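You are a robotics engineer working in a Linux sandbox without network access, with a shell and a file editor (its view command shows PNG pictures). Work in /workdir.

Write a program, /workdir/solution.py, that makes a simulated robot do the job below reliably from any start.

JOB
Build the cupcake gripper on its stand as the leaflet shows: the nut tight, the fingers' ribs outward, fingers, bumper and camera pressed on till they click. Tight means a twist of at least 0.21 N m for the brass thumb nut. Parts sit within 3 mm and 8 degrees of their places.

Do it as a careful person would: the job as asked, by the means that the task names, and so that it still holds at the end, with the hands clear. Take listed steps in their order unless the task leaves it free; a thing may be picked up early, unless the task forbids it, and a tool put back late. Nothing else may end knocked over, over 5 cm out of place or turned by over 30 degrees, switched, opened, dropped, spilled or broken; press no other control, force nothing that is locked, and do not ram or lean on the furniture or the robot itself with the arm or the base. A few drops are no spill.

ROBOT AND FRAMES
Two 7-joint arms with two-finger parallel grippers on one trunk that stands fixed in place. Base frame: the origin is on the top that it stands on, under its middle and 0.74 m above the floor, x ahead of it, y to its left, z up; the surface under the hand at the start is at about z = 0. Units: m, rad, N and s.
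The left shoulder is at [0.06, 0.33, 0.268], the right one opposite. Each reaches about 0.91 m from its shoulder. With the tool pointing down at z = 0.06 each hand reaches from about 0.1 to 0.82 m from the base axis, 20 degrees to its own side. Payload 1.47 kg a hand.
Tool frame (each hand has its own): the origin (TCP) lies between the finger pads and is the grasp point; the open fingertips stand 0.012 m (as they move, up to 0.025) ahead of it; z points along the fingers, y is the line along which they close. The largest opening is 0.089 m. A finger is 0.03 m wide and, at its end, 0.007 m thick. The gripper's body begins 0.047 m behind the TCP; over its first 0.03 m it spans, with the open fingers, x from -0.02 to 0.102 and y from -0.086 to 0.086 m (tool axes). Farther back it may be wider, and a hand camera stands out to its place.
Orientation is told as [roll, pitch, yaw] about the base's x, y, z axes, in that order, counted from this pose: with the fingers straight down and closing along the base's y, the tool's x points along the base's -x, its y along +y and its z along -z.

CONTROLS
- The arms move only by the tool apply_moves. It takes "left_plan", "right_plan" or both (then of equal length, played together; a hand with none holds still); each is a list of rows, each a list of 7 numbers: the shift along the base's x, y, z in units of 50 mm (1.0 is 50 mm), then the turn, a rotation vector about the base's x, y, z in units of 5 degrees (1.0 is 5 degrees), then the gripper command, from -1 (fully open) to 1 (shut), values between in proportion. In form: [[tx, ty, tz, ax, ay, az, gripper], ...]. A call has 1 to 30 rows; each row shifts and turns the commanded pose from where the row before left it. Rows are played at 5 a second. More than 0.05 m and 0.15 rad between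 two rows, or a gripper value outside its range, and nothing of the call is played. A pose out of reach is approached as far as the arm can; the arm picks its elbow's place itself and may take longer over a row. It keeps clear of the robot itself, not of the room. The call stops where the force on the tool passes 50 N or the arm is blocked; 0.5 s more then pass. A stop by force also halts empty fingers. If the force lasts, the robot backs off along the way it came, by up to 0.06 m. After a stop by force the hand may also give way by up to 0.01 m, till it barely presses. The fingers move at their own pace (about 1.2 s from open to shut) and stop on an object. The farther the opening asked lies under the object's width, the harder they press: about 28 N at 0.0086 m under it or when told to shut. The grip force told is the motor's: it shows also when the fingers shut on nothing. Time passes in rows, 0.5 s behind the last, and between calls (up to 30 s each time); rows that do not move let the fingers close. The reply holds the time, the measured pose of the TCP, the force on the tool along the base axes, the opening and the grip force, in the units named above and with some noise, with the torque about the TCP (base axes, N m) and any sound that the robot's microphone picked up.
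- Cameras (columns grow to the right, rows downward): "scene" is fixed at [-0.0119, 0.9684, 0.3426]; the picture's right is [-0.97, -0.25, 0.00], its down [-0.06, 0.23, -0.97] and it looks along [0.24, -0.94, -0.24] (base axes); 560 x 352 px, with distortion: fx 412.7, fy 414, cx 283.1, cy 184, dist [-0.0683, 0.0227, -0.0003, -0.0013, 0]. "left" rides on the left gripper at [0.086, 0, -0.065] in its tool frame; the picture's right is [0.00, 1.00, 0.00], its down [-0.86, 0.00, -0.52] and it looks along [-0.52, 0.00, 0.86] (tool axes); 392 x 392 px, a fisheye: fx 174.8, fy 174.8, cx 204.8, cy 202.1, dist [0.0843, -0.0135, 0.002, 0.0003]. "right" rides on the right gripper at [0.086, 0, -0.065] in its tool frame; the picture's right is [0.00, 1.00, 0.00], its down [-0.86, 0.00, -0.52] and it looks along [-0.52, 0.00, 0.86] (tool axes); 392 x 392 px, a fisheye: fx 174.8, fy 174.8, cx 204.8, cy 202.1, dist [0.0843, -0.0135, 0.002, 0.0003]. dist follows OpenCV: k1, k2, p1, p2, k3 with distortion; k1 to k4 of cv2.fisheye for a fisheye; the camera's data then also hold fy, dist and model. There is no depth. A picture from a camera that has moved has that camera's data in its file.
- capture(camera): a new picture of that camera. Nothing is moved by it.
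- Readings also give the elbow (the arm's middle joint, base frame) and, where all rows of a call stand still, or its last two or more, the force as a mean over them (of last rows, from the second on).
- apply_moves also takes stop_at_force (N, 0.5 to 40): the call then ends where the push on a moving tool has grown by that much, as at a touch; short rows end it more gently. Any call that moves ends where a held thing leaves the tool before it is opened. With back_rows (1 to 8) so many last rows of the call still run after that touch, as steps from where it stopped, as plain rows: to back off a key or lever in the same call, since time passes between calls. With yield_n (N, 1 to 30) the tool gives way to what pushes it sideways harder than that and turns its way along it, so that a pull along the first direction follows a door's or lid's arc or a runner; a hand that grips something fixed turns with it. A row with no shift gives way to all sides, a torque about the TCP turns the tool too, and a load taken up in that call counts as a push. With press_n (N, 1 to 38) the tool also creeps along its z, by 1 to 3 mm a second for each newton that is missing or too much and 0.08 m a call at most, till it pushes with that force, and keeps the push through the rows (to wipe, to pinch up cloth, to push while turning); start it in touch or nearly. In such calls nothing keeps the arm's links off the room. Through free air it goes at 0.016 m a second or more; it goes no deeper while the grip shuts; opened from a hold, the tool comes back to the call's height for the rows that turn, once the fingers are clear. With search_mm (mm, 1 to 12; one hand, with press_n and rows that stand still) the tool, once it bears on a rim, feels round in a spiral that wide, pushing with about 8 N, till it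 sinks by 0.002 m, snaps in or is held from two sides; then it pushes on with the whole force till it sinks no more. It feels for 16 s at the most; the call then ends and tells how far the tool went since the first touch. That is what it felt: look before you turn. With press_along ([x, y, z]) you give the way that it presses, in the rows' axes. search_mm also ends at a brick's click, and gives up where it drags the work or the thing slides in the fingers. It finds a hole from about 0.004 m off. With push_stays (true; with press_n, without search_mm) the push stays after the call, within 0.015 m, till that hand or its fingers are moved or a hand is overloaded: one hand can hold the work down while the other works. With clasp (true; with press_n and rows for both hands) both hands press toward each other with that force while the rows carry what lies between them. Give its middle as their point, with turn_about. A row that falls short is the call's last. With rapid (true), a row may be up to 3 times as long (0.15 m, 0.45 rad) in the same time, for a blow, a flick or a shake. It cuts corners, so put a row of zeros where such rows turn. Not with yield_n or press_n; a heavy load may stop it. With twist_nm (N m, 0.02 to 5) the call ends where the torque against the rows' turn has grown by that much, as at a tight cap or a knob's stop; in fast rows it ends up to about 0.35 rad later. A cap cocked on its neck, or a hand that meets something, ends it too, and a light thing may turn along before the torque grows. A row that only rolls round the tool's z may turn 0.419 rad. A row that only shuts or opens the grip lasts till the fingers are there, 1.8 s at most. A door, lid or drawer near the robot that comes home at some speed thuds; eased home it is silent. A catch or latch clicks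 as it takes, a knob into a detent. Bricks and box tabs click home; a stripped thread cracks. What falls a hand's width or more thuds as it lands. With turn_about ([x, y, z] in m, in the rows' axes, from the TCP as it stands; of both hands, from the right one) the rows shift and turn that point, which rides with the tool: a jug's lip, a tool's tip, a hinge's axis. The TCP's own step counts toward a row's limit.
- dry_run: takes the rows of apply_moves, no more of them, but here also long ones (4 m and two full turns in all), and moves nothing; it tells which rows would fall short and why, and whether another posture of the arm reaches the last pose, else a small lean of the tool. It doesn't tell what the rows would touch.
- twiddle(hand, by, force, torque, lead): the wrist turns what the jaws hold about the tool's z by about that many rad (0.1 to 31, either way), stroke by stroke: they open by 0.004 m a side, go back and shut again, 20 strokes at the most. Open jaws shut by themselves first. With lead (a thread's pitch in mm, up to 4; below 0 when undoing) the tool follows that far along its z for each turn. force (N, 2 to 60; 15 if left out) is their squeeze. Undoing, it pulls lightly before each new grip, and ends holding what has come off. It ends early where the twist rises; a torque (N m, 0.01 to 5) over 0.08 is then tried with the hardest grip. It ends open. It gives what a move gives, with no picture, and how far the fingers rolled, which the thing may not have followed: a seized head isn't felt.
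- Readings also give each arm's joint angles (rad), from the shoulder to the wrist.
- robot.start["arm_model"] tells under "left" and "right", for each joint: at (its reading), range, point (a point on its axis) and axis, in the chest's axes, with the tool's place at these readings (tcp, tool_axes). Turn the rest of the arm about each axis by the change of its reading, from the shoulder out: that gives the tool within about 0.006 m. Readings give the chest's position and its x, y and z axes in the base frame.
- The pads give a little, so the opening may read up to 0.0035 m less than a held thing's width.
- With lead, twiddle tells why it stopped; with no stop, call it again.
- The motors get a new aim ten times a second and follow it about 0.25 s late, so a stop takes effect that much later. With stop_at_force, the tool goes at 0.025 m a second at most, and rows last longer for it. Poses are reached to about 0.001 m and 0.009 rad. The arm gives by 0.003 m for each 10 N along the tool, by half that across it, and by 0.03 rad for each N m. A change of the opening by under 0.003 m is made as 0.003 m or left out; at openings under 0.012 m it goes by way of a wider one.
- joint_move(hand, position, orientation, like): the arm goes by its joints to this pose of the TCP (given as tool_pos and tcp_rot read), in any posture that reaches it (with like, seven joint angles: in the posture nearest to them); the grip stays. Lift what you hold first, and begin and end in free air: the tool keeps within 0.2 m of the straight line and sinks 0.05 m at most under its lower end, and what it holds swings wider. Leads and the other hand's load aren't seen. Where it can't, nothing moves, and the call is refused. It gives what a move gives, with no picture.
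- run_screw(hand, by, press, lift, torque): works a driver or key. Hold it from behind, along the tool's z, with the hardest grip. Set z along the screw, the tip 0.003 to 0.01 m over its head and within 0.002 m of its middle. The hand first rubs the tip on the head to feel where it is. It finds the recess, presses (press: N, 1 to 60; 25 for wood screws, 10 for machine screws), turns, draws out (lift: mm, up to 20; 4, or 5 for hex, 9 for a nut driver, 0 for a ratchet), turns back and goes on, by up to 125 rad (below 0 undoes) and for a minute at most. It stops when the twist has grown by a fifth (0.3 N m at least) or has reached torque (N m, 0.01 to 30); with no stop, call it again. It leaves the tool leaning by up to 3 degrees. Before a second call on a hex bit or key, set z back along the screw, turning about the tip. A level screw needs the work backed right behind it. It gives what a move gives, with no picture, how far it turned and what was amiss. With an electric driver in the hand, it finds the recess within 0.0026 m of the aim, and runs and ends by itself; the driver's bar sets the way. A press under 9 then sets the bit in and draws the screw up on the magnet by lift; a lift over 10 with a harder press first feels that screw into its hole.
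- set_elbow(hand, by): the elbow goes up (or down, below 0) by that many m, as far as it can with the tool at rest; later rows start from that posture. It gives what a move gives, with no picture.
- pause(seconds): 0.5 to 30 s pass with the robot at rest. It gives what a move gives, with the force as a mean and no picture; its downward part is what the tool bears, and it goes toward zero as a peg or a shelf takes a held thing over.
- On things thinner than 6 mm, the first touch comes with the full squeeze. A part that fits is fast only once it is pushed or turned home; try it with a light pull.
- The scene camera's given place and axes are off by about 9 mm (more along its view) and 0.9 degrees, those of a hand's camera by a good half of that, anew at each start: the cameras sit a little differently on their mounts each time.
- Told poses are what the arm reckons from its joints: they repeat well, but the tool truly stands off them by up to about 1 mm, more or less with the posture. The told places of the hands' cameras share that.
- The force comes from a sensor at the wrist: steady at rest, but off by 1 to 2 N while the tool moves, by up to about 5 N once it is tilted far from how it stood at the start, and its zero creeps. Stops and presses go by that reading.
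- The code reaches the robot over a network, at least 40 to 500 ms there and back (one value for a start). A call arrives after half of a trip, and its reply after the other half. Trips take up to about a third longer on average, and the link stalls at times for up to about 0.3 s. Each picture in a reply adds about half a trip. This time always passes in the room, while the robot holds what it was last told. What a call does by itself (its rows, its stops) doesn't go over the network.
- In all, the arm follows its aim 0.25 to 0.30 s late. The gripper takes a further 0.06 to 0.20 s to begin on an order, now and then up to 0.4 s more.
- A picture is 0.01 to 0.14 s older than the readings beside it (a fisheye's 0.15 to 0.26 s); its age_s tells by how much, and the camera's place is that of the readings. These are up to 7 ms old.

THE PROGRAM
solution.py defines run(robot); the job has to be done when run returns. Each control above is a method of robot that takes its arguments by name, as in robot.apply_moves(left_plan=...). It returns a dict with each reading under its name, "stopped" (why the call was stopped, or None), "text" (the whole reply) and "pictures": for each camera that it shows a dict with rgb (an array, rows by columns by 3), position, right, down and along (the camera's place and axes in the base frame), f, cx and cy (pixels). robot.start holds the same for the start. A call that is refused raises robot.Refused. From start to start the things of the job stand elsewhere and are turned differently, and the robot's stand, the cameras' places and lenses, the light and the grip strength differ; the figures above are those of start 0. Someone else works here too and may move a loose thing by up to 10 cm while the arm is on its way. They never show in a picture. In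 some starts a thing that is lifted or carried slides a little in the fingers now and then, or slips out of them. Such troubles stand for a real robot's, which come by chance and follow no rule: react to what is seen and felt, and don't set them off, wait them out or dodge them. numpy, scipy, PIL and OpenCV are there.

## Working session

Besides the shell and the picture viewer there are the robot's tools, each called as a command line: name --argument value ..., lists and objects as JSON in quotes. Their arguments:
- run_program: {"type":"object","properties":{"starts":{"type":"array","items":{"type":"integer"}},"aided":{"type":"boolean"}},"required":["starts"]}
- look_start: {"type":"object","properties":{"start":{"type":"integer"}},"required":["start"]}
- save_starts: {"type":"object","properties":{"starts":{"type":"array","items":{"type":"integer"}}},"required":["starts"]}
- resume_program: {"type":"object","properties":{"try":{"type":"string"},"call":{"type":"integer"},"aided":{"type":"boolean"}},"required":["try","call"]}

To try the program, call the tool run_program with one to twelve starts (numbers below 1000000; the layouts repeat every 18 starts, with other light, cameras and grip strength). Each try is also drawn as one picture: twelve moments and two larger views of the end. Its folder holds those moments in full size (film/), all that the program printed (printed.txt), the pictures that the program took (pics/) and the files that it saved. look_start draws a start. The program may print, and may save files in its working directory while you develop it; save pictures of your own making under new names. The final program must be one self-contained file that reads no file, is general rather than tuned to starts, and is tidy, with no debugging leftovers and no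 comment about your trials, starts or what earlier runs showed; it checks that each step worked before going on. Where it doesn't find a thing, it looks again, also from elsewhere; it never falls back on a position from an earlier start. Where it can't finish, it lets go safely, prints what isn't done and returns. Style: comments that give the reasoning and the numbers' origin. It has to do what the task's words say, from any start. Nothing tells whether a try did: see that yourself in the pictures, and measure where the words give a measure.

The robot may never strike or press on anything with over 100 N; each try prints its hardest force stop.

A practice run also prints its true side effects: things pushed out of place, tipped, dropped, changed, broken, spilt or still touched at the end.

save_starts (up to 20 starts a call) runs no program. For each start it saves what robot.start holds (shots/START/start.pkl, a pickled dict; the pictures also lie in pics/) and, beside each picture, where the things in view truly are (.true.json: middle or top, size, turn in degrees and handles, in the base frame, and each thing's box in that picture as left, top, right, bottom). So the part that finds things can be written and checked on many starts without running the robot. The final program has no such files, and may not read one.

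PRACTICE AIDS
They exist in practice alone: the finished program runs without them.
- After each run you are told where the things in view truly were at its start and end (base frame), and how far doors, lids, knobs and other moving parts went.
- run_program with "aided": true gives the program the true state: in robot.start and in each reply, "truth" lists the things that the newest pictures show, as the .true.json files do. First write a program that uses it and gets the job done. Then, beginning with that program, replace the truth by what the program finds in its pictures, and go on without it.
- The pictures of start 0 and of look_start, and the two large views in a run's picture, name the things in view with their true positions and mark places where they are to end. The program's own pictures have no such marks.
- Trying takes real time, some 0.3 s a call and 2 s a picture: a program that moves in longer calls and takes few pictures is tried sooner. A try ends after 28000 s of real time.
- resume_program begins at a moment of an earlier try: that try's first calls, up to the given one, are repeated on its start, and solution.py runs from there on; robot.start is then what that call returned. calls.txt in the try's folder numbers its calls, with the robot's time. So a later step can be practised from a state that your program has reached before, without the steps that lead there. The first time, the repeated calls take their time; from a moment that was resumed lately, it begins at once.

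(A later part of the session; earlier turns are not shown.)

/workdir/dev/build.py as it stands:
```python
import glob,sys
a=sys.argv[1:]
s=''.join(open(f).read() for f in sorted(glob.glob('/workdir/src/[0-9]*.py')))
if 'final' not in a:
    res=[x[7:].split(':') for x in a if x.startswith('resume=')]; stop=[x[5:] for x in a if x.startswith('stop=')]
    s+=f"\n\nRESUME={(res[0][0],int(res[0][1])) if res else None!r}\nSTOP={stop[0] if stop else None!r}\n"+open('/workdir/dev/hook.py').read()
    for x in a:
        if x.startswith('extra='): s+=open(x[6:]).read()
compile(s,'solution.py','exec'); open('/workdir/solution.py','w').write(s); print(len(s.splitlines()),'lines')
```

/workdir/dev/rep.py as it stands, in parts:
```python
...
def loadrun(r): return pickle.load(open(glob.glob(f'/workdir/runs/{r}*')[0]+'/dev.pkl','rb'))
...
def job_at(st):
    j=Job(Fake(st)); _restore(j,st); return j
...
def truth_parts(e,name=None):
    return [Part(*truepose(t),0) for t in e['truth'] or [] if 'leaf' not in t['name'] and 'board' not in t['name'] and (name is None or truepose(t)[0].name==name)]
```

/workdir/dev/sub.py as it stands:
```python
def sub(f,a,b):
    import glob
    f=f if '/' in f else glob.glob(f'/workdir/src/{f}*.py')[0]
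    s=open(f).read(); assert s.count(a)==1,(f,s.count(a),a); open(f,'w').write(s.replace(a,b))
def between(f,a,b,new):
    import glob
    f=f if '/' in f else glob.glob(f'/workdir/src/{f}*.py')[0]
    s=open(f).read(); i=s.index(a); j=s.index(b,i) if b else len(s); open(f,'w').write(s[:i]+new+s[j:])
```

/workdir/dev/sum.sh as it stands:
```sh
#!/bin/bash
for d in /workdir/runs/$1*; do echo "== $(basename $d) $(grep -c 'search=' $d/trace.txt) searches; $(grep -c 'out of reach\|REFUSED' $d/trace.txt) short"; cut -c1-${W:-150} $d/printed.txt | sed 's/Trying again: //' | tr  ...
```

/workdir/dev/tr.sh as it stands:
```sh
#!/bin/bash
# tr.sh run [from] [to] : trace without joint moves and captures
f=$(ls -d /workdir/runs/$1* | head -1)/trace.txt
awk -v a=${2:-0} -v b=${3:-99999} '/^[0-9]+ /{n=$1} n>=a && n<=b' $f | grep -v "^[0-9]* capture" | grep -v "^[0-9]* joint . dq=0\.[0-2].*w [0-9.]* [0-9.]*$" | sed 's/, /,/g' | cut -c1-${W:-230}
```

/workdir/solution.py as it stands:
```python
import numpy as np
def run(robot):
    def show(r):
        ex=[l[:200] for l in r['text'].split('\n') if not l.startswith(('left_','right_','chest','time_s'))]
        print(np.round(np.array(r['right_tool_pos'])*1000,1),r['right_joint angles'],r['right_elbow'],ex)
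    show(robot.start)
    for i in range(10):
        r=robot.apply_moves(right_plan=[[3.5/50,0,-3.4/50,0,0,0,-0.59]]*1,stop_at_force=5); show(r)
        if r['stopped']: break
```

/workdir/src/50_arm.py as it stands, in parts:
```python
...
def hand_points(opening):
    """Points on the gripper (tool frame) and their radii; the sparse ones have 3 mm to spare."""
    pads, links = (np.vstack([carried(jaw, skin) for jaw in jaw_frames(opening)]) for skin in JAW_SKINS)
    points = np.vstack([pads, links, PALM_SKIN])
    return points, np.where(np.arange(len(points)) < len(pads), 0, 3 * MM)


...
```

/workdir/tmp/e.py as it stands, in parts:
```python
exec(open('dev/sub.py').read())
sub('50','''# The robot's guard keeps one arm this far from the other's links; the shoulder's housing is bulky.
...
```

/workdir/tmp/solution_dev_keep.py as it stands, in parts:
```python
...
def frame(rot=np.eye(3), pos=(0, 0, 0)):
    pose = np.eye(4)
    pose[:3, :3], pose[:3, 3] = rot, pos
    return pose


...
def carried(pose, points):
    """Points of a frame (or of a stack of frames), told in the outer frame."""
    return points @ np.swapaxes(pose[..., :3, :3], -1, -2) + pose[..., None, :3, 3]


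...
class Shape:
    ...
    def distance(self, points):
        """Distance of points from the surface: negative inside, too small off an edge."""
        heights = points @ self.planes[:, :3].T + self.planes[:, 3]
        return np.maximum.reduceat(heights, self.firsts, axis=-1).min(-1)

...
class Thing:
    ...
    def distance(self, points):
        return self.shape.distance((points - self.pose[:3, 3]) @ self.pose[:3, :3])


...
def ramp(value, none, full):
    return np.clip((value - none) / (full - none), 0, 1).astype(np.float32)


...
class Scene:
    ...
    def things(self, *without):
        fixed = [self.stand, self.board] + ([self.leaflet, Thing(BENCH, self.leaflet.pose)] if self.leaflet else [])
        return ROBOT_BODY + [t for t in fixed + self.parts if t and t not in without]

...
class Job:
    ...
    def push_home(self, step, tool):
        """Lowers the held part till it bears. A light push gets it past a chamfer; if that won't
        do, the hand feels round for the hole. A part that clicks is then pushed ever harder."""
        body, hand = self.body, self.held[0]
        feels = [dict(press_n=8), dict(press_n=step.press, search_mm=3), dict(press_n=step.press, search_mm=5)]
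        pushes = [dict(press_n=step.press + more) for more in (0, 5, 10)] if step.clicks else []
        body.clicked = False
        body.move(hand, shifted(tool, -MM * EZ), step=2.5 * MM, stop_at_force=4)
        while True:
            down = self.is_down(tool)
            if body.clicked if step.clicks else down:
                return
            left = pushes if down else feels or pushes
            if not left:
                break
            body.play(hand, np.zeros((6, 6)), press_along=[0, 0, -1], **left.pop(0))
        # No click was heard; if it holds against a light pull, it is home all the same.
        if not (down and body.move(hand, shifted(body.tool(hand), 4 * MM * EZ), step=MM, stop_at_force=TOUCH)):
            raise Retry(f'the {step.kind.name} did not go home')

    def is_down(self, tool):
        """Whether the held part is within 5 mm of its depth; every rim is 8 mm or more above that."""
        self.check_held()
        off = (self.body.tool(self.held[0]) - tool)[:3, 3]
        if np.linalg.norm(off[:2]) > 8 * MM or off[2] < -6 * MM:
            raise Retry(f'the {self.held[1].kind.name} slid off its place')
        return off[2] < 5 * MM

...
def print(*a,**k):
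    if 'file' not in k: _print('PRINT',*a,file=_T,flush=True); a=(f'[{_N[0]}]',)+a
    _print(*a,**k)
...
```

```bash
cd /workdir && t() { W=${W:-330} dev/tr.sh $1 $2 $3 | sed 's/ r \[[^]]*\]//; s/Tz [-0-9.]*//; s/the right tool went since the first touch/went/; s/the left tool went since the first touch/went/; s/press_=\[0,0,-1\] //; s/apply //' | grep -v "^[0-9]* joint"; }; t 018_start12 203 222 | cut -c1-260; echo; t 018_start12 255 275 | cut -c1-260
```

```text
203 r press_=8 search=3 n=6 d=[0.0,0.0,0.0] g=1.0 p [361.7,93.5,143.6] F [0.4,-0.2,0.7]  w 28.4 28.2 went: [-0.0002,-0.0008,-0.008] stopped in row 6 (right hand): it sank and bears again,or is held from two sides
204 r press_=8 search=5 n=6 d=[0.0,0.0,0.0] g=1.0 p [361.3,92.6,143.0] F [0.3,-0.2,0.2]  w 28.1 28.0 went: [-0.0005,-0.001,-0.0006] stopped in row 6 (right hand): it sank and bears again,or is held from two sides
205 r n=5 d=[0.0,0.0,47.7] g=1.0 p [361.0,92.8,190.8] F [0.3,-0.4,-0.8]  w 28.1 28.2
PRINT Trying again: the nut did not go home.
    HELD nut@[260.1,360.5,58.4] y-0 r0 d0.00 tilt0  truth[-0.1,-0.5,1.6] yaw-69.0 tilt15
209 r stop_a=5 n=4 d=[-0.1,-0.5,-42.4] g=1.0 p [259.7,359.5,36.4] F [0.2,-0.5,-0.7]  w 28.1 27.2
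210 r stop_a=3 n=9 d=[-0.0,0.8,-10.5] g=1.0 p [259.7,360.0,29.0] F [0.3,-0.6,0.1]  w 28.1 28.1 stopped in row 8 (right hand): FORCE
211 r n=3 d=[0.0,0.0,0.0] g=-0.02 p [259.7,360.1,29.0] F [0.1,-0.6,-0.1]  w 45.5 0.0
212 r n=5 d=[0.0,0.0,60.0] g=-0.02 p [260.1,360.2,89.0] F [0.0,-0.3,-0.5]  w 45.5 0.0
    ~ nut@[259.8,355.1,8.0] y0 r0 d0.18 by 4.6  truth[-0.8,1.9,0.0] yaw-70.0 tilt0
STATE 213 nut
CHOSE nut@[259.8,355.1,8.0] y0 r0 d0.18 right pinch5 lean0 open49 cost0.7/0.0 final=True goal[361.4,92.7,103.0] cpu32
215 r n=3 d=[0.0,0.0,0.0] g=-0.11 p [259.4,356.0,88.9] F [0.1,-0.3,-0.1]  w 49.6 0.1
    ~ nut@[260.2,355.8,8.0] y0 r0 d0.18 by 0.7  truth[-1.2,1.2,-0.0] yaw-70.0 tilt0
217 r stop_a=5 n=5 d=[0.5,0.2,-48.2] g=-0.11 p [260.0,355.3,41.0] F [0.1,-0.6,0.0]  w 49.6 0.1
218 r stop_a=5 n=2 d=[-0.1,0.9,-0.3] g=-0.11 p [259.8,356.9,40.3] F [0.3,-0.6,0.0]  w 49.6 0.0
219 r stop_a=5 n=2 d=[0.1,-0.7,0.4] g=-0.11 p [260.1,355.7,40.4] F [0.3,-0.4,0.0]  w 49.6 0.2
220 r stop_a=5 n=5 d=[-0.2,0.5,-11.7] g=-0.11 p [260.1,356.5,29.6] F [0.2,-0.7,0.0]  w 49.6 0.1
221 r stop_a=5 n=2 d=[-0.2,-0.3,-0.9] g=-0.11 p [259.2,356.4,28.5] F [0.3,-0.6,0.0]  w 49.6 0.0
222 r stop_a=5 n=2 d=[0.7,-0.2,0.2] g=-0.11 p [260.3,355.1,28.7] F [0.3,-0.6,0.0]  w 49.6 0.0

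255 r stop_a=5 n=5 d=[-0.3,0.3,-47.8] g=-0.17 p [141.0,163.9,39.7] F [-0.2,-0.6,0.2]  w 51.6 0.1
256 r stop_a=5 n=2 d=[-0.8,0.7,-0.2] g=-0.17 p [140.0,164.6,39.6] F [-0.1,-0.4,0.1]  w 51.6 0.1
257 r stop_a=5 n=6 d=[0.2,0.0,-12.1] g=-0.17 p [139.9,164.7,27.9] F [-0.2,-0.4,0.3]  w 51.6 0.1
258 r n=3 d=[0.0,0.0,0.0] g=1.0 p [139.9,164.8,28.0] F [-0.1,-0.4,0.4]  w 31.6 27.1
259 r n=5 d=[0.3,-0.2,59.5] g=1.0 p [140.4,164.5,87.7] F [0.0,-0.6,-0.2]  w 31.6 27.9
262 r stop_a=5 n=4 d=[0.0,-0.1,-31.6] g=1.0 p [361.4,93.1,157.9] F [0.2,-0.4,0.1]  w 31.6 27.9
    HELD bumper@[361.6,92.7,138.5] y-30 r0 d0.00 tilt0  truth[-0.6,-0.7,0.5] yaw155.0 tilt0
264 r stop_a=4 n=8 d=[-0.3,0.0,-17.0] g=1.0 p [361.3,93.3,143.5] F [-0.1,-0.9,0.7]  w 31.6 27.7 stopped in row 8 (right hand): FORCE
265 r press_=20 n=6 d=[0.0,0.0,0.0] g=1.0 p [362.0,95.4,139.3] F [-4.2,-5.1,17.4]  w 31.6 27.8
266 r press_=25 n=6 d=[0.0,0.0,0.0] g=1.0 p [363.0,96.9,130.2] F [-3.1,-3.7,18.9]  w 31.3 28.0 heard: snap
267 r n=5 d=[0.0,0.0,59.3] g=1.0 p [360.7,93.3,177.2] F [0.0,-0.5,-0.2]  w 31.3 27.4 heard: pop
PRINT Trying again: the bumper slid off its place.
    HELD bumper@[220.1,240.0,58.7] y-0 r0 d0.00 tilt0  truth[-0.1,-3.0,9.3] yaw-168.0 tilt1
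271 r stop_a=5 n=4 d=[-0.1,-0.1,-42.2] g=1.0 p [219.4,241.1,35.8] F [-0.1,-0.6,-0.2]  w 31.3 27.6
272 r stop_a=3 n=9 d=[0.3,-0.7,-10.9] g=1.0 p [219.6,240.2,25.9] F [-0.6,-0.4,2.3]  w 31.3 28.4
273 r n=3 d=[0.0,0.0,0.0] g=-0.08 p [219.7,240.1,24.8] F [0.1,-0.3,0.0]  w 48.4 0.0
274 r n=5 d=[0.0,0.0,60.0] g=-0.08 p [220.0,239.6,84.3] F [0.0,-0.5,0.0]  w 48.4 0.1
    ~ bumper@[221.0,238.1,8.5] y0 r0 d0.17 by 2.0  truth[-2.0,-1.1,0.5] yaw-170.0 tilt0
STATE 275 bumper
CHOSE bumper@[221.0,238.1,8.5] y0 r0 d0.17 right pinch5 lean0 open52 cost0.0/0.1 final=True goal[361.4,92.7,114.0] cpu46
```

```bash
cd /workdir && cat > dev/t.sh <<'E'
#!/bin/bash
W=330 /workdir/dev/tr.sh $1 $2 $3 | sed 's/ r \[[^]]*\]//; s/Tz [-0-9.]*//; s/the right tool went since the first touch/went/; s/the left tool went since the first touch/went/; s/press_=\[0,0,-1\] //; s/apply //; s/stop_a=/s/; s/ d=\[0.0,0.0,0.0\]//; s/ g=[-0-9.]*//; s/ (right hand)//; s/ (left hand)//; s/hardest press of.*far: [0-9]*//' | grep -v "^[0-9]* joint" | cut -c1-${W:-170}
E
chmod +x dev/t.sh; dev/t.sh 018_start13 314 325; echo ...; dev/t.sh 018_start13 350 375 | grep -v "^[0-9]"; echo ...;  dev/t.sh 018_start13 652 684
```

```text
    ~ disc@[570.6,-364.6,4.5] y0 r0 d0.16 by 0.0  truth[0.4,1.6,0.5] yaw99.0 tilt0
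315 r s5 n=5 d=[0.0,0.1,-48.1] p [570.7,-365.1,36.6] F [-0.2,0.5,0.0]  w 76.0 0.1
316 r s5 n=6 d=[0.0,0.2,-12.0] p [570.9,-365.1,25.4] F [-0.6,0.8,1.7]  w 76.0 0.4
317 r s5 n=2 d=[-0.2,0.2,-0.8] p [571.2,-364.9,25.4] F [-1.2,0.3,3.7]  w 76.5 1.6
318 r s5 n=2 d=[-0.5,-0.0,-0.8] p [571.1,-364.9,25.4] F [0.4,-0.1,3.4]  w 76.5 1.0
319 r n=3 p [574.5,-362.3,32.4] F [-2.1,3.5,15.0]  w 0.0 22.7
320 r n=3 p [574.1,-362.1,32.6] F [-0.2,0.2,-0.3]  w 76.5 0.1
321 r n=5 d=[-3.4,-2.8,52.0] p [566.5,-368.0,75.1] F [0.0,0.4,-0.1]  w 76.5 0.1
    + new disc@[592.3,-409.5,4.5] y0 r0 d0.20  truth[0.7,0.5,0.5] yaw93.0 tilt0
PRINT Trying again: the jaws shut to 0.0 mm on the disc.
STATE 322 disc
CHOSE disc@[592.3,-409.5,4.5] y0 r0 d0.20 right pinch0 lean0 open76 cost0.0/0.5 final=True goal[340.6,-30.5,96.5] cpu56
    ~ disc@[592.2,-409.7,4.5] y0 r0 d0.16 by 0.2  truth[0.8,0.7,0.5] yaw93.0 tilt0
    + new nut@[739.0,-409.4,8.0] y0 r0 d0.20  truth[-443.0,175.4,-0.0] yaw-95.0 tilt0
...
    ~ finger@[398.9,-182.2,11.2] y19 r2 d0.19 by 1.2  truth[0.1,-0.8,-0.2] yaw19.0 tilt92
    ~ nut@[303.3,-234.8,14.6] y-73 r1 d0.16 by 26.8  truth[-7.3,0.8,-6.6] yaw-95.0 tilt0
    ~ bumper@[410.2,-287.0,8.5] y0 r0 d0.16 by 1.2  truth[0.8,0.0,0.5] yaw-170.0 tilt0
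PRINT Trying again: the nut is not where it was.
STATE 357 nut
    ~ nut@[296.7,-235.0,8.0] y-35 r0 d0.19 by 24.4  truth[-0.7,1.0,0.0] yaw-95.0 tilt0
CHOSE nut@[296.7,-235.0,8.0] y-35 r0 d0.19 left pinch10 lean0 open49 cost0.0/0.0 final=True goal[340.6,-30.5,103.0] cpu67
    ~ finger@[398.7,-182.4,11.2] y18 r2 d0.20 by 0.5  truth[0.3,-0.6,-0.2] yaw19.0 tilt92
    ~ nut@[301.9,-236.7,14.6] y-92 r1 d0.16 by 25.9  truth[-5.9,2.7,-6.6] yaw-95.0 tilt0
    ~ bumper@[409.9,-287.1,8.5] y0 r0 d0.16 by 0.4  truth[1.1,0.1,0.5] yaw-170.0 tilt0
PRINT Trying again: the nut is not where it was.
STATE 365 nut
CHOSE nut@[301.9,-236.7,14.6] y-92 r1 d0.16 left pinch5 lean25 open49 cost1.3/1.8 final=False goal[380.0,140.0,0.0] cpu69
    ~ finger@[203.2,-109.5,11.2] y60 r2 d0.18 by 1.2  truth[-1.2,0.5,-0.2] yaw61.0 tilt92
    ~ finger@[150.8,-234.0,11.2] y-132 r2 d0.12 by 3.1  truth[-0.8,2.0,-0.2] yaw-135.0 tilt92
    ~ nut@[296.5,-234.9,8.0] y-57 r0 d0.17 by 24.8  truth[-0.5,0.9,-0.0] yaw-95.0 tilt0
PRINT Trying again: the nut is not where it was.
STATE 369 nut
CHOSE nut@[296.5,-234.9,8.0] y-57 r0 d0.17 left pinch11 lean0 open49 cost0.0/0.0 final=True goal[340.6,-30.5,103.0] cpu73
    ~ nut@[297.2,-234.3,8.0] y-57 r0 d0.16 by 0.9  truth[-1.2,0.3,-0.0] yaw-95.0 tilt0
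    ~ bumper@[409.9,-287.3,8.5] y0 r0 d0.17 by 0.2  truth[1.1,0.3,0.5] yaw-170.0 tilt0
...
    ~ camera@[230.5,2.7,12.0] y-98 r1 d0.17 by 2.1  truth[-0.5,-0.7,-0.0] yaw175.0 tilt90
658 l s5 n=5 d=[12.6,21.0,-41.9] p [219.5,-12.0,46.3] F [0.2,-0.7,0.0]  w 44.0 0.1
659 l s5 n=6 d=[3.5,5.1,-10.7] p [222.4,-9.2,38.2] F [-0.4,-0.8,0.6]  w 44.0 0.0 stopped in row 6: FORCE
660 l n=5 d=[-15.9,-21.5,49.9] p [206.3,-31.0,89.0] F [-0.1,-1.0,-0.1]  w 44.0 0.0
    ~ camera@[230.4,3.0,12.0] y-98 r1 d0.17 by 0.5  truth[-0.4,-1.0,-0.0] yaw175.0 tilt90
PRINT Trying again: the hand touched something on its way in.
STATE 661 camera
CHOSE camera@[230.4,3.0,12.0] y-98 r1 d0.17 right pinch1 lean29 open44 cost4.7/1.3 final=False goal[340.0,-240.0,0.0] cpu115
675 r n=3 p [206.5,-31.1,88.0] F [-0.8,0.4,0.6]  w 44.0 0.1
    ~ camera@[230.4,2.4,12.0] y-98 r1 d0.17 by 0.6  truth[-0.4,-0.4,-0.0] yaw175.0 tilt90
677 r s5 n=5 d=[13.1,18.7,-41.9] p [219.6,-12.9,46.1] F [-0.7,0.3,0.7]  w 44.0 0.1
678 r s5 n=6 d=[3.4,5.2,-10.5] p [221.7,-8.7,38.2] F [-1.3,0.1,0.7]  w 44.0 0.0 stopped in row 5: FORCE
679 r n=5 d=[-15.5,-22.6,49.9] p [206.5,-32.2,88.8] F [-1.1,0.4,0.5]  w 44.0 0.2
    ~ camera@[230.5,2.6,12.0] y-98 r1 d0.17 by 0.3  truth[-0.5,-0.6,-0.0] yaw175.0 tilt90
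PRINT Trying again: the hand touched something on its way in.
STATE 680 camera
CHOSE camera@[230.5,2.6,12.0] y-98 r1 d0.17 right pinch1 lean15 open44 cost0.9/0.2 final=False goal[350.7,-258.6,12.0] cpu119
```

```bash
cd /workdir && export OMP_NUM_THREADS=1 && grep -n "^659 \|^678 " runs/018_start13/trace.txt | cut -c1-200; grep "CHOSE camera" runs/018_start13/trace.txt; cat > tmp/touch.py <<'E'
exec(open('dev/rep.py').read())
import re,sys
run=sys.argv[1]; D=loadrun(run)
for n in map(int,sys.argv[2:]):
    l=[l for l in open(glob.glob(f'runs/{run}*')[0]+'/trace.txt') if l.startswith(f'{n} ')][0]
    m=re.match(r'(\d+) \w+ (.) .* p (\[.*?\]) r (\[.*?\]) .* w ([0-9.]+) (.*)',l)
    T=frame(Rotation.from_euler('xyz',np.radians(eval(m[4]))).as_matrix()@FINGERS_DOWN,np.array(eval(m[3]))/1000)
    e=max((e for e in D['log'] if e['n']<=n),key=lambda e:e['n']); j=job_at(e['state'])
    P=hand_points(float(m[5])/1000)[0]; H=carried(T,P); print(n,'table',round(H[:,2].min()*1000,1),(P[H[:,2].argmin()]*1000).round())
    for t in j.scene.things()+truth_parts(e):
        d=t.distance(H)
        if d.min()<0.012: print('  ',getattr(t,'kind',None) and t.kind.name,'true' if getattr(t,'seen_from',1)==0 else '',(t.middle*1000).round(),round(d.min()*1000,1),(P[d.argmin()]*1000).round(),(H[d.argmin()]*1000).round())
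E
python3 tmp/touch.py 018_start13 659 678; cat tmp/v.py | head -30; grep -n -B1 "~ nut@\[303.3\|~ nut@\[301.9" runs/018_start13/trace.txt | head; awk '/^[0-9]+ capture/{n=$1} /~ nut@\[30[13]/{print n}' runs/018_start13/trace.txt
```

```text
834:659 apply l stop_a=5 n=6 d=[3.5, 5.1, -10.7] g=0.01 p [222.4, -9.2, 38.2] r [-17.1, -23.9, 90.9] F [-0.4, -0.8, 0.6] Tz 0.05 w 44.0 0.0 stopped in row 6 (left hand): FORCE
858:678 apply r stop_a=5 n=6 d=[3.4, 5.2, -10.5] g=0.01 p [221.7, -8.7, 38.2] r [-16.5, -24.1, 90.5] F [-1.3, 0.1, 0.7] Tz -0.07 w 44.0 0.0 stopped in row 5 (right hand): FORCE
CHOSE camera@[234.0, -3.8, 12.0] y-98 r1 d0.20 left pinch1 lean15 open44 cost3.4/0.3 final=False goal[321.4, -229.2, 12.0] cpu103
CHOSE camera@[230.4, 1.0, 12.0] y-98 r1 d0.17 left pinch1 lean29 open44 cost1.0/1.2 final=False goal[340.0, -240.0, 0.0] cpu111
CHOSE camera@[230.4, 3.0, 12.0] y-98 r1 d0.17 right pinch1 lean29 open44 cost4.7/1.3 final=False goal[340.0, -240.0, 0.0] cpu115
CHOSE camera@[230.5, 2.6, 12.0] y-98 r1 d0.17 right pinch1 lean15 open44 cost0.9/0.2 final=False goal[350.7, -258.6, 12.0] cpu119
CHOSE camera@[339.4, -239.8, 12.0] y120 r1 d0.17 right pinch0 lean45 open44 cost2.5/0.0 final=False goal[240.0, -240.0, 0.0] cpu128
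CHOSE camera@[237.8, -240.5, 21.5] y-150 r0 d0.17 left pinch6 lean16 open44 cost0.0/0.2 final=True goal[284.0, -87.0, 40.0] cpu131
659 table 3.9 [15. 29. 23.]
   None  [341. -31.  61.] 7.5 [ 15. -29.  23.] [257. -17.  19.]
   camera  [230.   1.  12.] 10.0 [15. 22. 23.] [208. -11.   6.]
   mount  [298. -32.  87.] 7.6 [  3. -68. -51.] [273. -39. 100.]
   finger  [298. -32. 135.] 10.4 [  3. -68. -51.] [273. -39. 100.]
   mount true [298. -31.  87.] 7.6 [  3. -68. -51.] [273. -39. 100.]
   camera true [230.   2.  12.] 1.6 [  1. -25.  23.] [253.  -4.  24.]
   finger true [297. -31. 136.] 9.3 [  3. -68. -51.] [273. -39. 100.]
678 table 4.1 [15. 29. 23.]
   None  [341. -31.  61.] 8.2 [ 15. -29.  23.] [256. -16.  19.]
   camera  [230.   3.  12.] 9.7 [ 15. -22.  23.] [250. -16.  17.]
   mount  [298. -32.  87.] 7.0 [  3. -68. -51.] [273. -38.  99.]
   finger  [298. -32. 135.] 10.5 [  3. -68. -51.] [273. -38.  99.]
   mount true [298. -31.  87.] 7.0 [  3. -68. -51.] [273. -38.  99.]
   camera true [230.   2.  12.] 0.7 [  1. -25.  23.] [252.  -3.  24.]
   finger true [297. -31. 136.] 9.3 [  3. -68. -51.] [273. -38.  99.]
exec(open('dev/rep.py').read())
# v.py run:n:kind:x,y ...
ims=[]
for a in sys.argv[1:]:
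    r,n,k,xy=a.split(':'); D=loadrun(r); e=entry(D,int(n)); j,v=replay(e); k=KINDS[k]; spot=np.array([*map(float,xy.split(',')),12][:3])*MM
    near=[p for p in j.scene.of_kind(k) if np.linalg.norm((p.middle-spot)[:2])<0.03]; p=near[0] if near else None
    s=j.scene.sight(v,k,spot,p)
    out=[]
    for rest in range(len(k.rests)):
        pose,c=identify([s],k,spot,[rest]); out.append((round(c),rest,np.round(np.array(s.agreement(k.shape,pose),float),2).tolist(),pose))
    out.sort(key=lambda o:o[0]); print(a,e['n'],'dist %.2f'%np.linalg.norm(v.eye-spot),[o[:3] for o in out[:3]], p and np.round(np.array(s.agreement(k.shape,p.pose),float),2))
    ims+=[lab(x,f"{r} {e['n']}") for x in panel(s,[Thing(k.shape,out[0][3])],N=300)]
wr('tmp/a.png',grid(ims,min(len(ims),6)))
449-    ~ finger@[398.9, -182.2, 11.2] y19 r2 d0.19 by 1.2  truth[0.1, -0.8, -0.2] yaw19.0 tilt92
450:    ~ nut@[303.3, -234.8, 14.6] y-73 r1 d0.16 by 26.8  truth[-7.3, 0.8, -6.6] yaw-95.0 tilt0
--
464-    ~ finger@[398.7, -182.4, 11.2] y18 r2 d0.20 by 0.5  truth[0.3, -0.6, -0.2] yaw19.0 tilt92
465:    ~ nut@[301.9, -236.7, 14.6] y-92 r1 d0.16 by 25.9  truth[-5.9, 2.7, -6.6] yaw-95.0 tilt0
357
365
```

```bash
cd /workdir && export OMP_NUM_THREADS=1 && python3 tmp/v.py 018_start13:658:camera:230,2 018_start13:677:camera:230,2 018_start13:357:nut:297,-235 018_start13:365:nut:297,-235 018_start13:361:nut:297,-235 018_start13:373:nut:297,-235; sed -n '/^def truepose/,/^def [a-z]*(/p' dev/load.py | head -20
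```

```text
018_start13:658:camera:230,2 657 dist 0.17 [(337, 1, [0.89, 1.0]), (846, 0, [0.78, 0.96]), (1164, 2, [0.72, 0.92])] [0.88 1.  ]
018_start13:677:camera:230,2 676 dist 0.17 [(325, 1, [0.89, 1.0]), (818, 0, [0.78, 0.95]), (1105, 2, [0.73, 0.9])] [0.89 1.  ]
018_start13:357:nut:297,-235 357 dist 0.16 [(95, 1, [0.91, 1.0]), (361, 0, [0.78, 1.0])] [0.76 1.  ]
018_start13:365:nut:297,-235 365 dist 0.16 [(98, 1, [0.92, 1.0]), (207, 0, [0.87, 1.0])] [0.87 1.  ]
018_start13:361:nut:297,-235 361 dist 0.20 [(36, 0, [0.97, 1.0]), (194, 1, [0.82, 1.0])] [0.8 1. ]
018_start13:373:nut:297,-235 372 dist 0.16 [(77, 1, [0.95, 1.0]), (82, 0, [0.95, 1.0])] [0.94 1.  ]
def truepose(t):
    k=[k for n,k in KINDS.items() if t['name'].endswith(n) or (n=='hub' and 'hub' in t['name'])][0]; c=np.array(t['centre']); a=t['yaw']*DEG
    if k.name=='finger' and t['tilt']>45:
        A=np.array([np.cos(a),np.sin(a),0]); B=np.cross(EZ,A); R=np.c_[A,EZ,-B]; return k,frame(R,c+0.0025*A+0.039*B+[0,0,0.001])
    if k.name=='camera' and t['tilt']>45:
        A=np.array([np.cos(a),np.sin(a),0]); return k,frame(np.c_[-EZ,np.cross(EZ,A),A],c-0.0215*A)
    P=flat(c[0],c[1],a,t['foot_top_z'][0])
    if k.name=='mount': P=P@frame(pos=(0.003,0,0))
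    if k.name=='finger': P=P@frame(pos=(0.0025,0,0))
    return k,P
```

View /workdir/tmp/a.png

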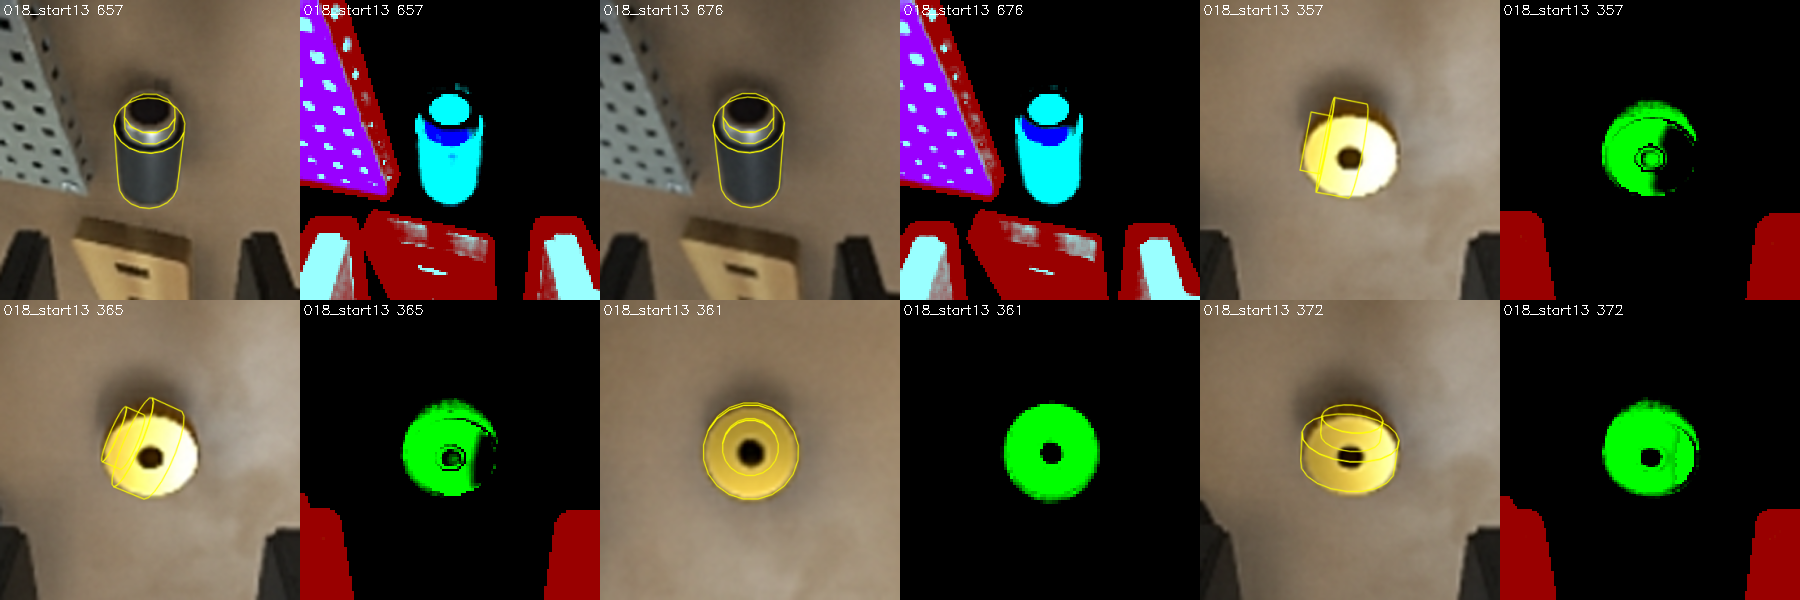

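```bash
cd /workdir && sed -n '76,150p' src/30_view.py; sed -n '/^def refine/,$p' src/35_fit.py
```

```text
        if len(spots) > 2:
            outline = cv2.convexHull(np.round(spots.clip(-2e4, 2e4) * 16).astype(np.int32))
            cv2.fillConvexPoly(image, outline, colour, shift=4)

    def cover(self, things, margin, counts=lambda piece, top: True):
        """The mask of what the things' pieces hide, widened by a margin. They are drawn from
        low to high, so a piece that doesn't count clears the mask where it lies over others."""
        mask = np.zeros((self.size, self.size), np.uint8)
        outlines = [(carried(thing.pose, piece.dots), piece) for thing in things for piece in thing.shape.pieces]
        for points, piece in sorted(outlines, key=lambda outline: outline[0][:, 2].max()):
            self.fill(mask, points, int(counts(piece, points[:, 2].max())))
        return cv2.distanceTransform(1 - mask, cv2.DIST_L2, 3) * self.step <= margin

    def draw(self, shape, pose, paints):
        """Which share of each pixel shows each paint of a shape (drawn three times as fine)."""
        image = np.zeros((3 * self.size, 3 * self.size, len(paints)), np.uint8)
        eye = (self.view.eye - pose[:3, 3]) @ pose[:3, :3]
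        for piece in sorted(shape.pieces, key=lambda p: -np.linalg.norm(p.middle - eye)):
            self.fill(image, carried(pose, piece.corners), [255 * shows_as(piece.paint, p) for p in paints], 3)
        small = cv2.resize(image, (self.size, self.size), interpolation=cv2.INTER_AREA)
        return small.reshape(self.size, self.size, -1).astype(np.float32) / 255

    def evidence(self, paint):
        """How surely each pixel shows a paint, from 0 to 1."""
        rgb = self.rgb / self.view.table
        # In a glint on brass the red is cut off at 255; it is really about as strong as the green.
        glint = (self.rgb[..., 0] > 235) & (self.rgb[..., 2] < 0.7 * self.rgb[..., 1])
        rgb[glint, 0] = rgb[glint, :2].max(-1)
        light = rgb.mean(-1)
        tint = (rgb[..., 0] - rgb[..., 1] + 1j * (rgb[..., 2] - rgb[..., 1])) / (light + 0.02)
        if paint == 'table':
            return ramp(abs(tint - GREY / 5), 0.2, 0.12) * ramp(light, 0.3, 0.45)
        if paint in TINTS:
            share = tint / TINTS[paint][0]      # 0 on the table, 1 on the paint
            off_hue = abs(np.angle(share)) / DEG - TINTS[paint][1]
            # In a stronger glint the green is cut off too; a grey as bright would have 1.2 times as much blue.
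            washed = (paint == 'brass') & (self.rgb[..., 1] > 245) & (self.rgb[..., 2] < 240)
            return np.maximum(ramp(share.real, 0.25, 0.75) * ramp(off_hue, 6, -6) * ramp(light, 0.15, 0.3),
                              washed * ramp(rgb[..., 2] - 1.16 * rgb[..., 1], 0, -0.3))
        # Glare greys the table too, by up to half: grey counts from the table's own nearby.
        share = tint / GREY
        bare = self.shown & (abs(share - 0.2) < 0.45) & (light > 0.6)
        reach = 0.015 / self.step
        glare = blurred(bare * share.real, reach) / (blurred(bare, reach) + 0.02)
        grey = ramp((share.real - glare) / (1 - glare), 0.3, 0.75) * ramp(abs(np.angle(share)) / DEG, 55, 40)
        dark = ramp(light, 0.45, 0.3)       # near black the hue is noise; no shadow is as dark
        if paint == 'cool':
            return np.maximum(grey, dark)
        not_blue = ramp(share.real, 2.3, 1.7)       # the fingers' blue lies on beyond grey
        if paint == 'white':
            return not_blue * grey * ramp(light, 0.5, 0.75)
        return not_blue * np.maximum(grey * (ramp(light, 0.95, 0.7) if paint == 'black' else 1), dark)


# A paint's tint is red less green and (imaginary) blue less green, over the mean of the
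# three, with the table's colour as 1, 1, 1. With it, the degrees that its hue may stray.
TINTS = {'orange': (0.49 - 0.43j, 23), 'red': (1.1 + 0.02j, 22), 'green': (-0.79 - 0.51j, 35),
         'blue': (-0.57 + 0.62j, 35), 'brass': (0.06 - 0.62j, 23)}
GREY = -0.165 + 0.21j
GREYS = ('white', 'metal', 'black')


def shows_as(paint, sought):
    return paint in {'grey': GREYS, 'cool': (*GREYS, 'blue')}.get(sought, (sought,))


def ramp(value, none, full):
    return np.clip((value - none) / (full - none), 0, 1).astype(np.float32)


def blurred(image, sigma):
    return cv2.GaussianBlur(image.astype(np.float32), (0, 0), sigma).reshape(image.shape)
def refine(sights, shape, pose, freedoms=ON_TABLE):
    """Gauss-Newton steps on the misfit, first widely blurred. Gives the pose and its cost."""
    step = 0.7 * max(s.patch.step for s in sights)
    scaled = freedoms * step * np.repeat([1, 1.5 / shape.radius], 3)

    def moved(start, amounts):
        twist, middle = amounts @ scaled, carried(start, shape.middle)[0]
        return frame(turn(twist[3:]), middle + twist[:3]) @ shifted(start, -middle)

    def misfit(at, blur):
        return np.concatenate([blurred(s.misfit(shape, at), blur).ravel() for s in sights])

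    for blur in (2.5, 0.7):
        error = misfit(pose, blur)
        for _ in range(8):
            slopes = np.array([misfit(moved(pose, a), blur) - misfit(moved(pose, -a), blur)
                               for a in np.eye(len(scaled))]) / 2
            normal = slopes @ slopes.T
            amounts = -np.linalg.solve(normal + (0.003 * normal.max() + 1e-6) * np.eye(len(scaled)), slopes @ error)
            trial = moved(pose, amounts.clip(-5, 5))
            trial_error = misfit(trial, blur)
            if trial_error @ trial_error >= error @ error:
                break
            pose, error = trial, trial_error
            if abs(amounts).max() < 0.08:
                break
    return pose, float(error @ error)


def freedoms_of(kind, pose):
    return ON_TABLE[:2] if kind.period == 0 and abs(pose[2, 2]) > 0.9 else ON_TABLE


def identify(sights, kind, spot, rests, level=0.0):
    """The best pose of a part near a spot, over the given rests and all turns, and its cost."""
    trials = []
    for rest in rests:
        on_end = abs(kind.rests[rest][2, 2]) > 0.9
        period = kind.period if on_end and kind.period < 6 else 360 * DEG
        for yaw in np.arange(0, max(period, 0.01), 15 * DEG):
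            pose, gain = sights[0].best_shift(kind.shape, kind.lying(rest, spot, yaw, level))
            trials.append((-gain, rest, yaw, pose))
    chosen = []
    for _, rest, yaw, pose in sorted(trials, key=lambda t: t[0]):
        rivals = [y for r, y, _ in chosen if r == rest]
        if len(rivals) < (3 if len(rests) < 3 else 2) and all(abs(wrap(yaw - y)) > 50 * DEG for y in rivals):
            chosen.append((rest, yaw, pose))
    return min((refine(sights, kind.shape, pose, freedoms_of(kind, pose)) for _, _, pose in chosen),
               key=lambda result: result[1])
```

```bash
cd /workdir && export OMP_NUM_THREADS=1 && python3 - <<'E'
exec(open('dev/sub.py').read())
between('30',"            # In a stronger glint the green is cut off too;","        # Glare greys","""            found = ramp(share.real, 0.25, 0.75) * ramp(off_hue, 6, -6) * ramp(light, 0.15, 0.3)
            if paint == 'brass':
                # In a stronger glint the green is cut off too; a grey as bright would have 1.2 times
                # as much blue. Where it is all white, it counts as far as it borders on brass.
                washed = self.rgb[..., 1] > 240
                found = np.maximum(found, washed * (self.rgb[..., 2] < 240) * ramp(rgb[..., 2] - 1.16 * rgb[..., 1], 0, -0.3))
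                found = np.maximum(found, ndimage.binary_propagation(found > 0.5, mask=washed | (found > 0.5)) & washed)
            return found
""")
sub('80',"""            down = self.is_down(tool)
            if body.clicked if step.clicks else down:
                return
""","""            if step.clicks and body.clicked:
                return
            down = self.is_down(tool)
            if down and not step.clicks:
                return
""")
E
python3 tmp/v.py 018_start13:357:nut:297,-235 018_start13:365:nut:297,-235 018_start13:373:nut:297,-235; dev/t.sh 018_start15 270 284; dev/sum.sh 018_start11
```

```text
018_start13:357:nut:297,-235 357 dist 0.16 [(57, 0, [0.95, 1.0]), (66, 1, [0.94, 1.0])] [0.94 1.  ]
018_start13:365:nut:297,-235 365 dist 0.16 [(72, 0, [0.95, 1.0]), (74, 1, [0.94, 1.0])] [0.94 1.  ]
018_start13:373:nut:297,-235 372 dist 0.16 [(76, 1, [0.95, 1.0]), (79, 0, [0.95, 1.0])] [0.94 1.  ]
270 l n=6 d=[0.1,0.3,60.3] p [304.3,36.8,100.8] F [-0.3,0.0,-0.3]  w 24.0 28.1
274 l s5 n=4 d=[-0.2,-0.1,-32.7] p [435.4,-166.8,128.9] F [-0.2,0.0,0.1]  w 24.0 27.8
275 l s5 n=2 d=[0.3,-0.2,0.5] p [435.6,-166.7,130.3] F [-0.2,0.2,0.0]  w 24.0 27.9
276 l s5 n=2 d=[0.1,-0.3,-0.9] p [435.6,-166.7,129.0] F [-0.3,0.2,-0.2]  w 24.0 27.9
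    HELD mount@[432.8,-164.5,107.6] y-45 r0 d0.00 tilt0  truth[1.2,-1.5,-5.6] yaw-45.0 tilt3
278 l s4 n=10 d=[0.1,-0.3,-21.6] p [436.7,-167.7,125.2] F [-0.3,0.3,1.9]  w 24.0 27.8 stopped in row 4: FORCE
279 l press_=8 n=6 p [436.9,-168.1,123.2] F [-0.4,0.6,6.8]  w 24.0 28.0
280 l press_=10 search=3 n=6 p [439.3,-169.5,121.6] F [-3.8,0.0,8.0]  w 24.0 28.0 went: [0.0025,-0.0014,-0.0017]
281 l press_=10 search=5 n=6 p [434.7,-165.3,116.8] F [0.7,-1.5,5.9]  w 24.0 28.0 went: [-0.0048,0.004,-0.0046]
282 l n=5 d=[0.0,0.0,45.1] p [432.9,-163.9,158.4] F [-0.1,0.2,-0.2]  w 24.0 28.0
PRINT Trying again: the mount did not go home.
== 018_start11 3 searches; 1 short
[379] the right arm stopped on its way: stopped (right hand): the held thing left the tool; the commanded pose is now the measured one. [395] the mount is not where it was. [467] the mount has slid by 5 mm in the jaws. [527] the mount is not where it was. [893] the camera is not where it was. [944] The gripper is built. [950] calls 950 pics 138 cpu 345 
```

```bash
cd /workdir && python3 dev/build.py
```

```text
2176 lines
```

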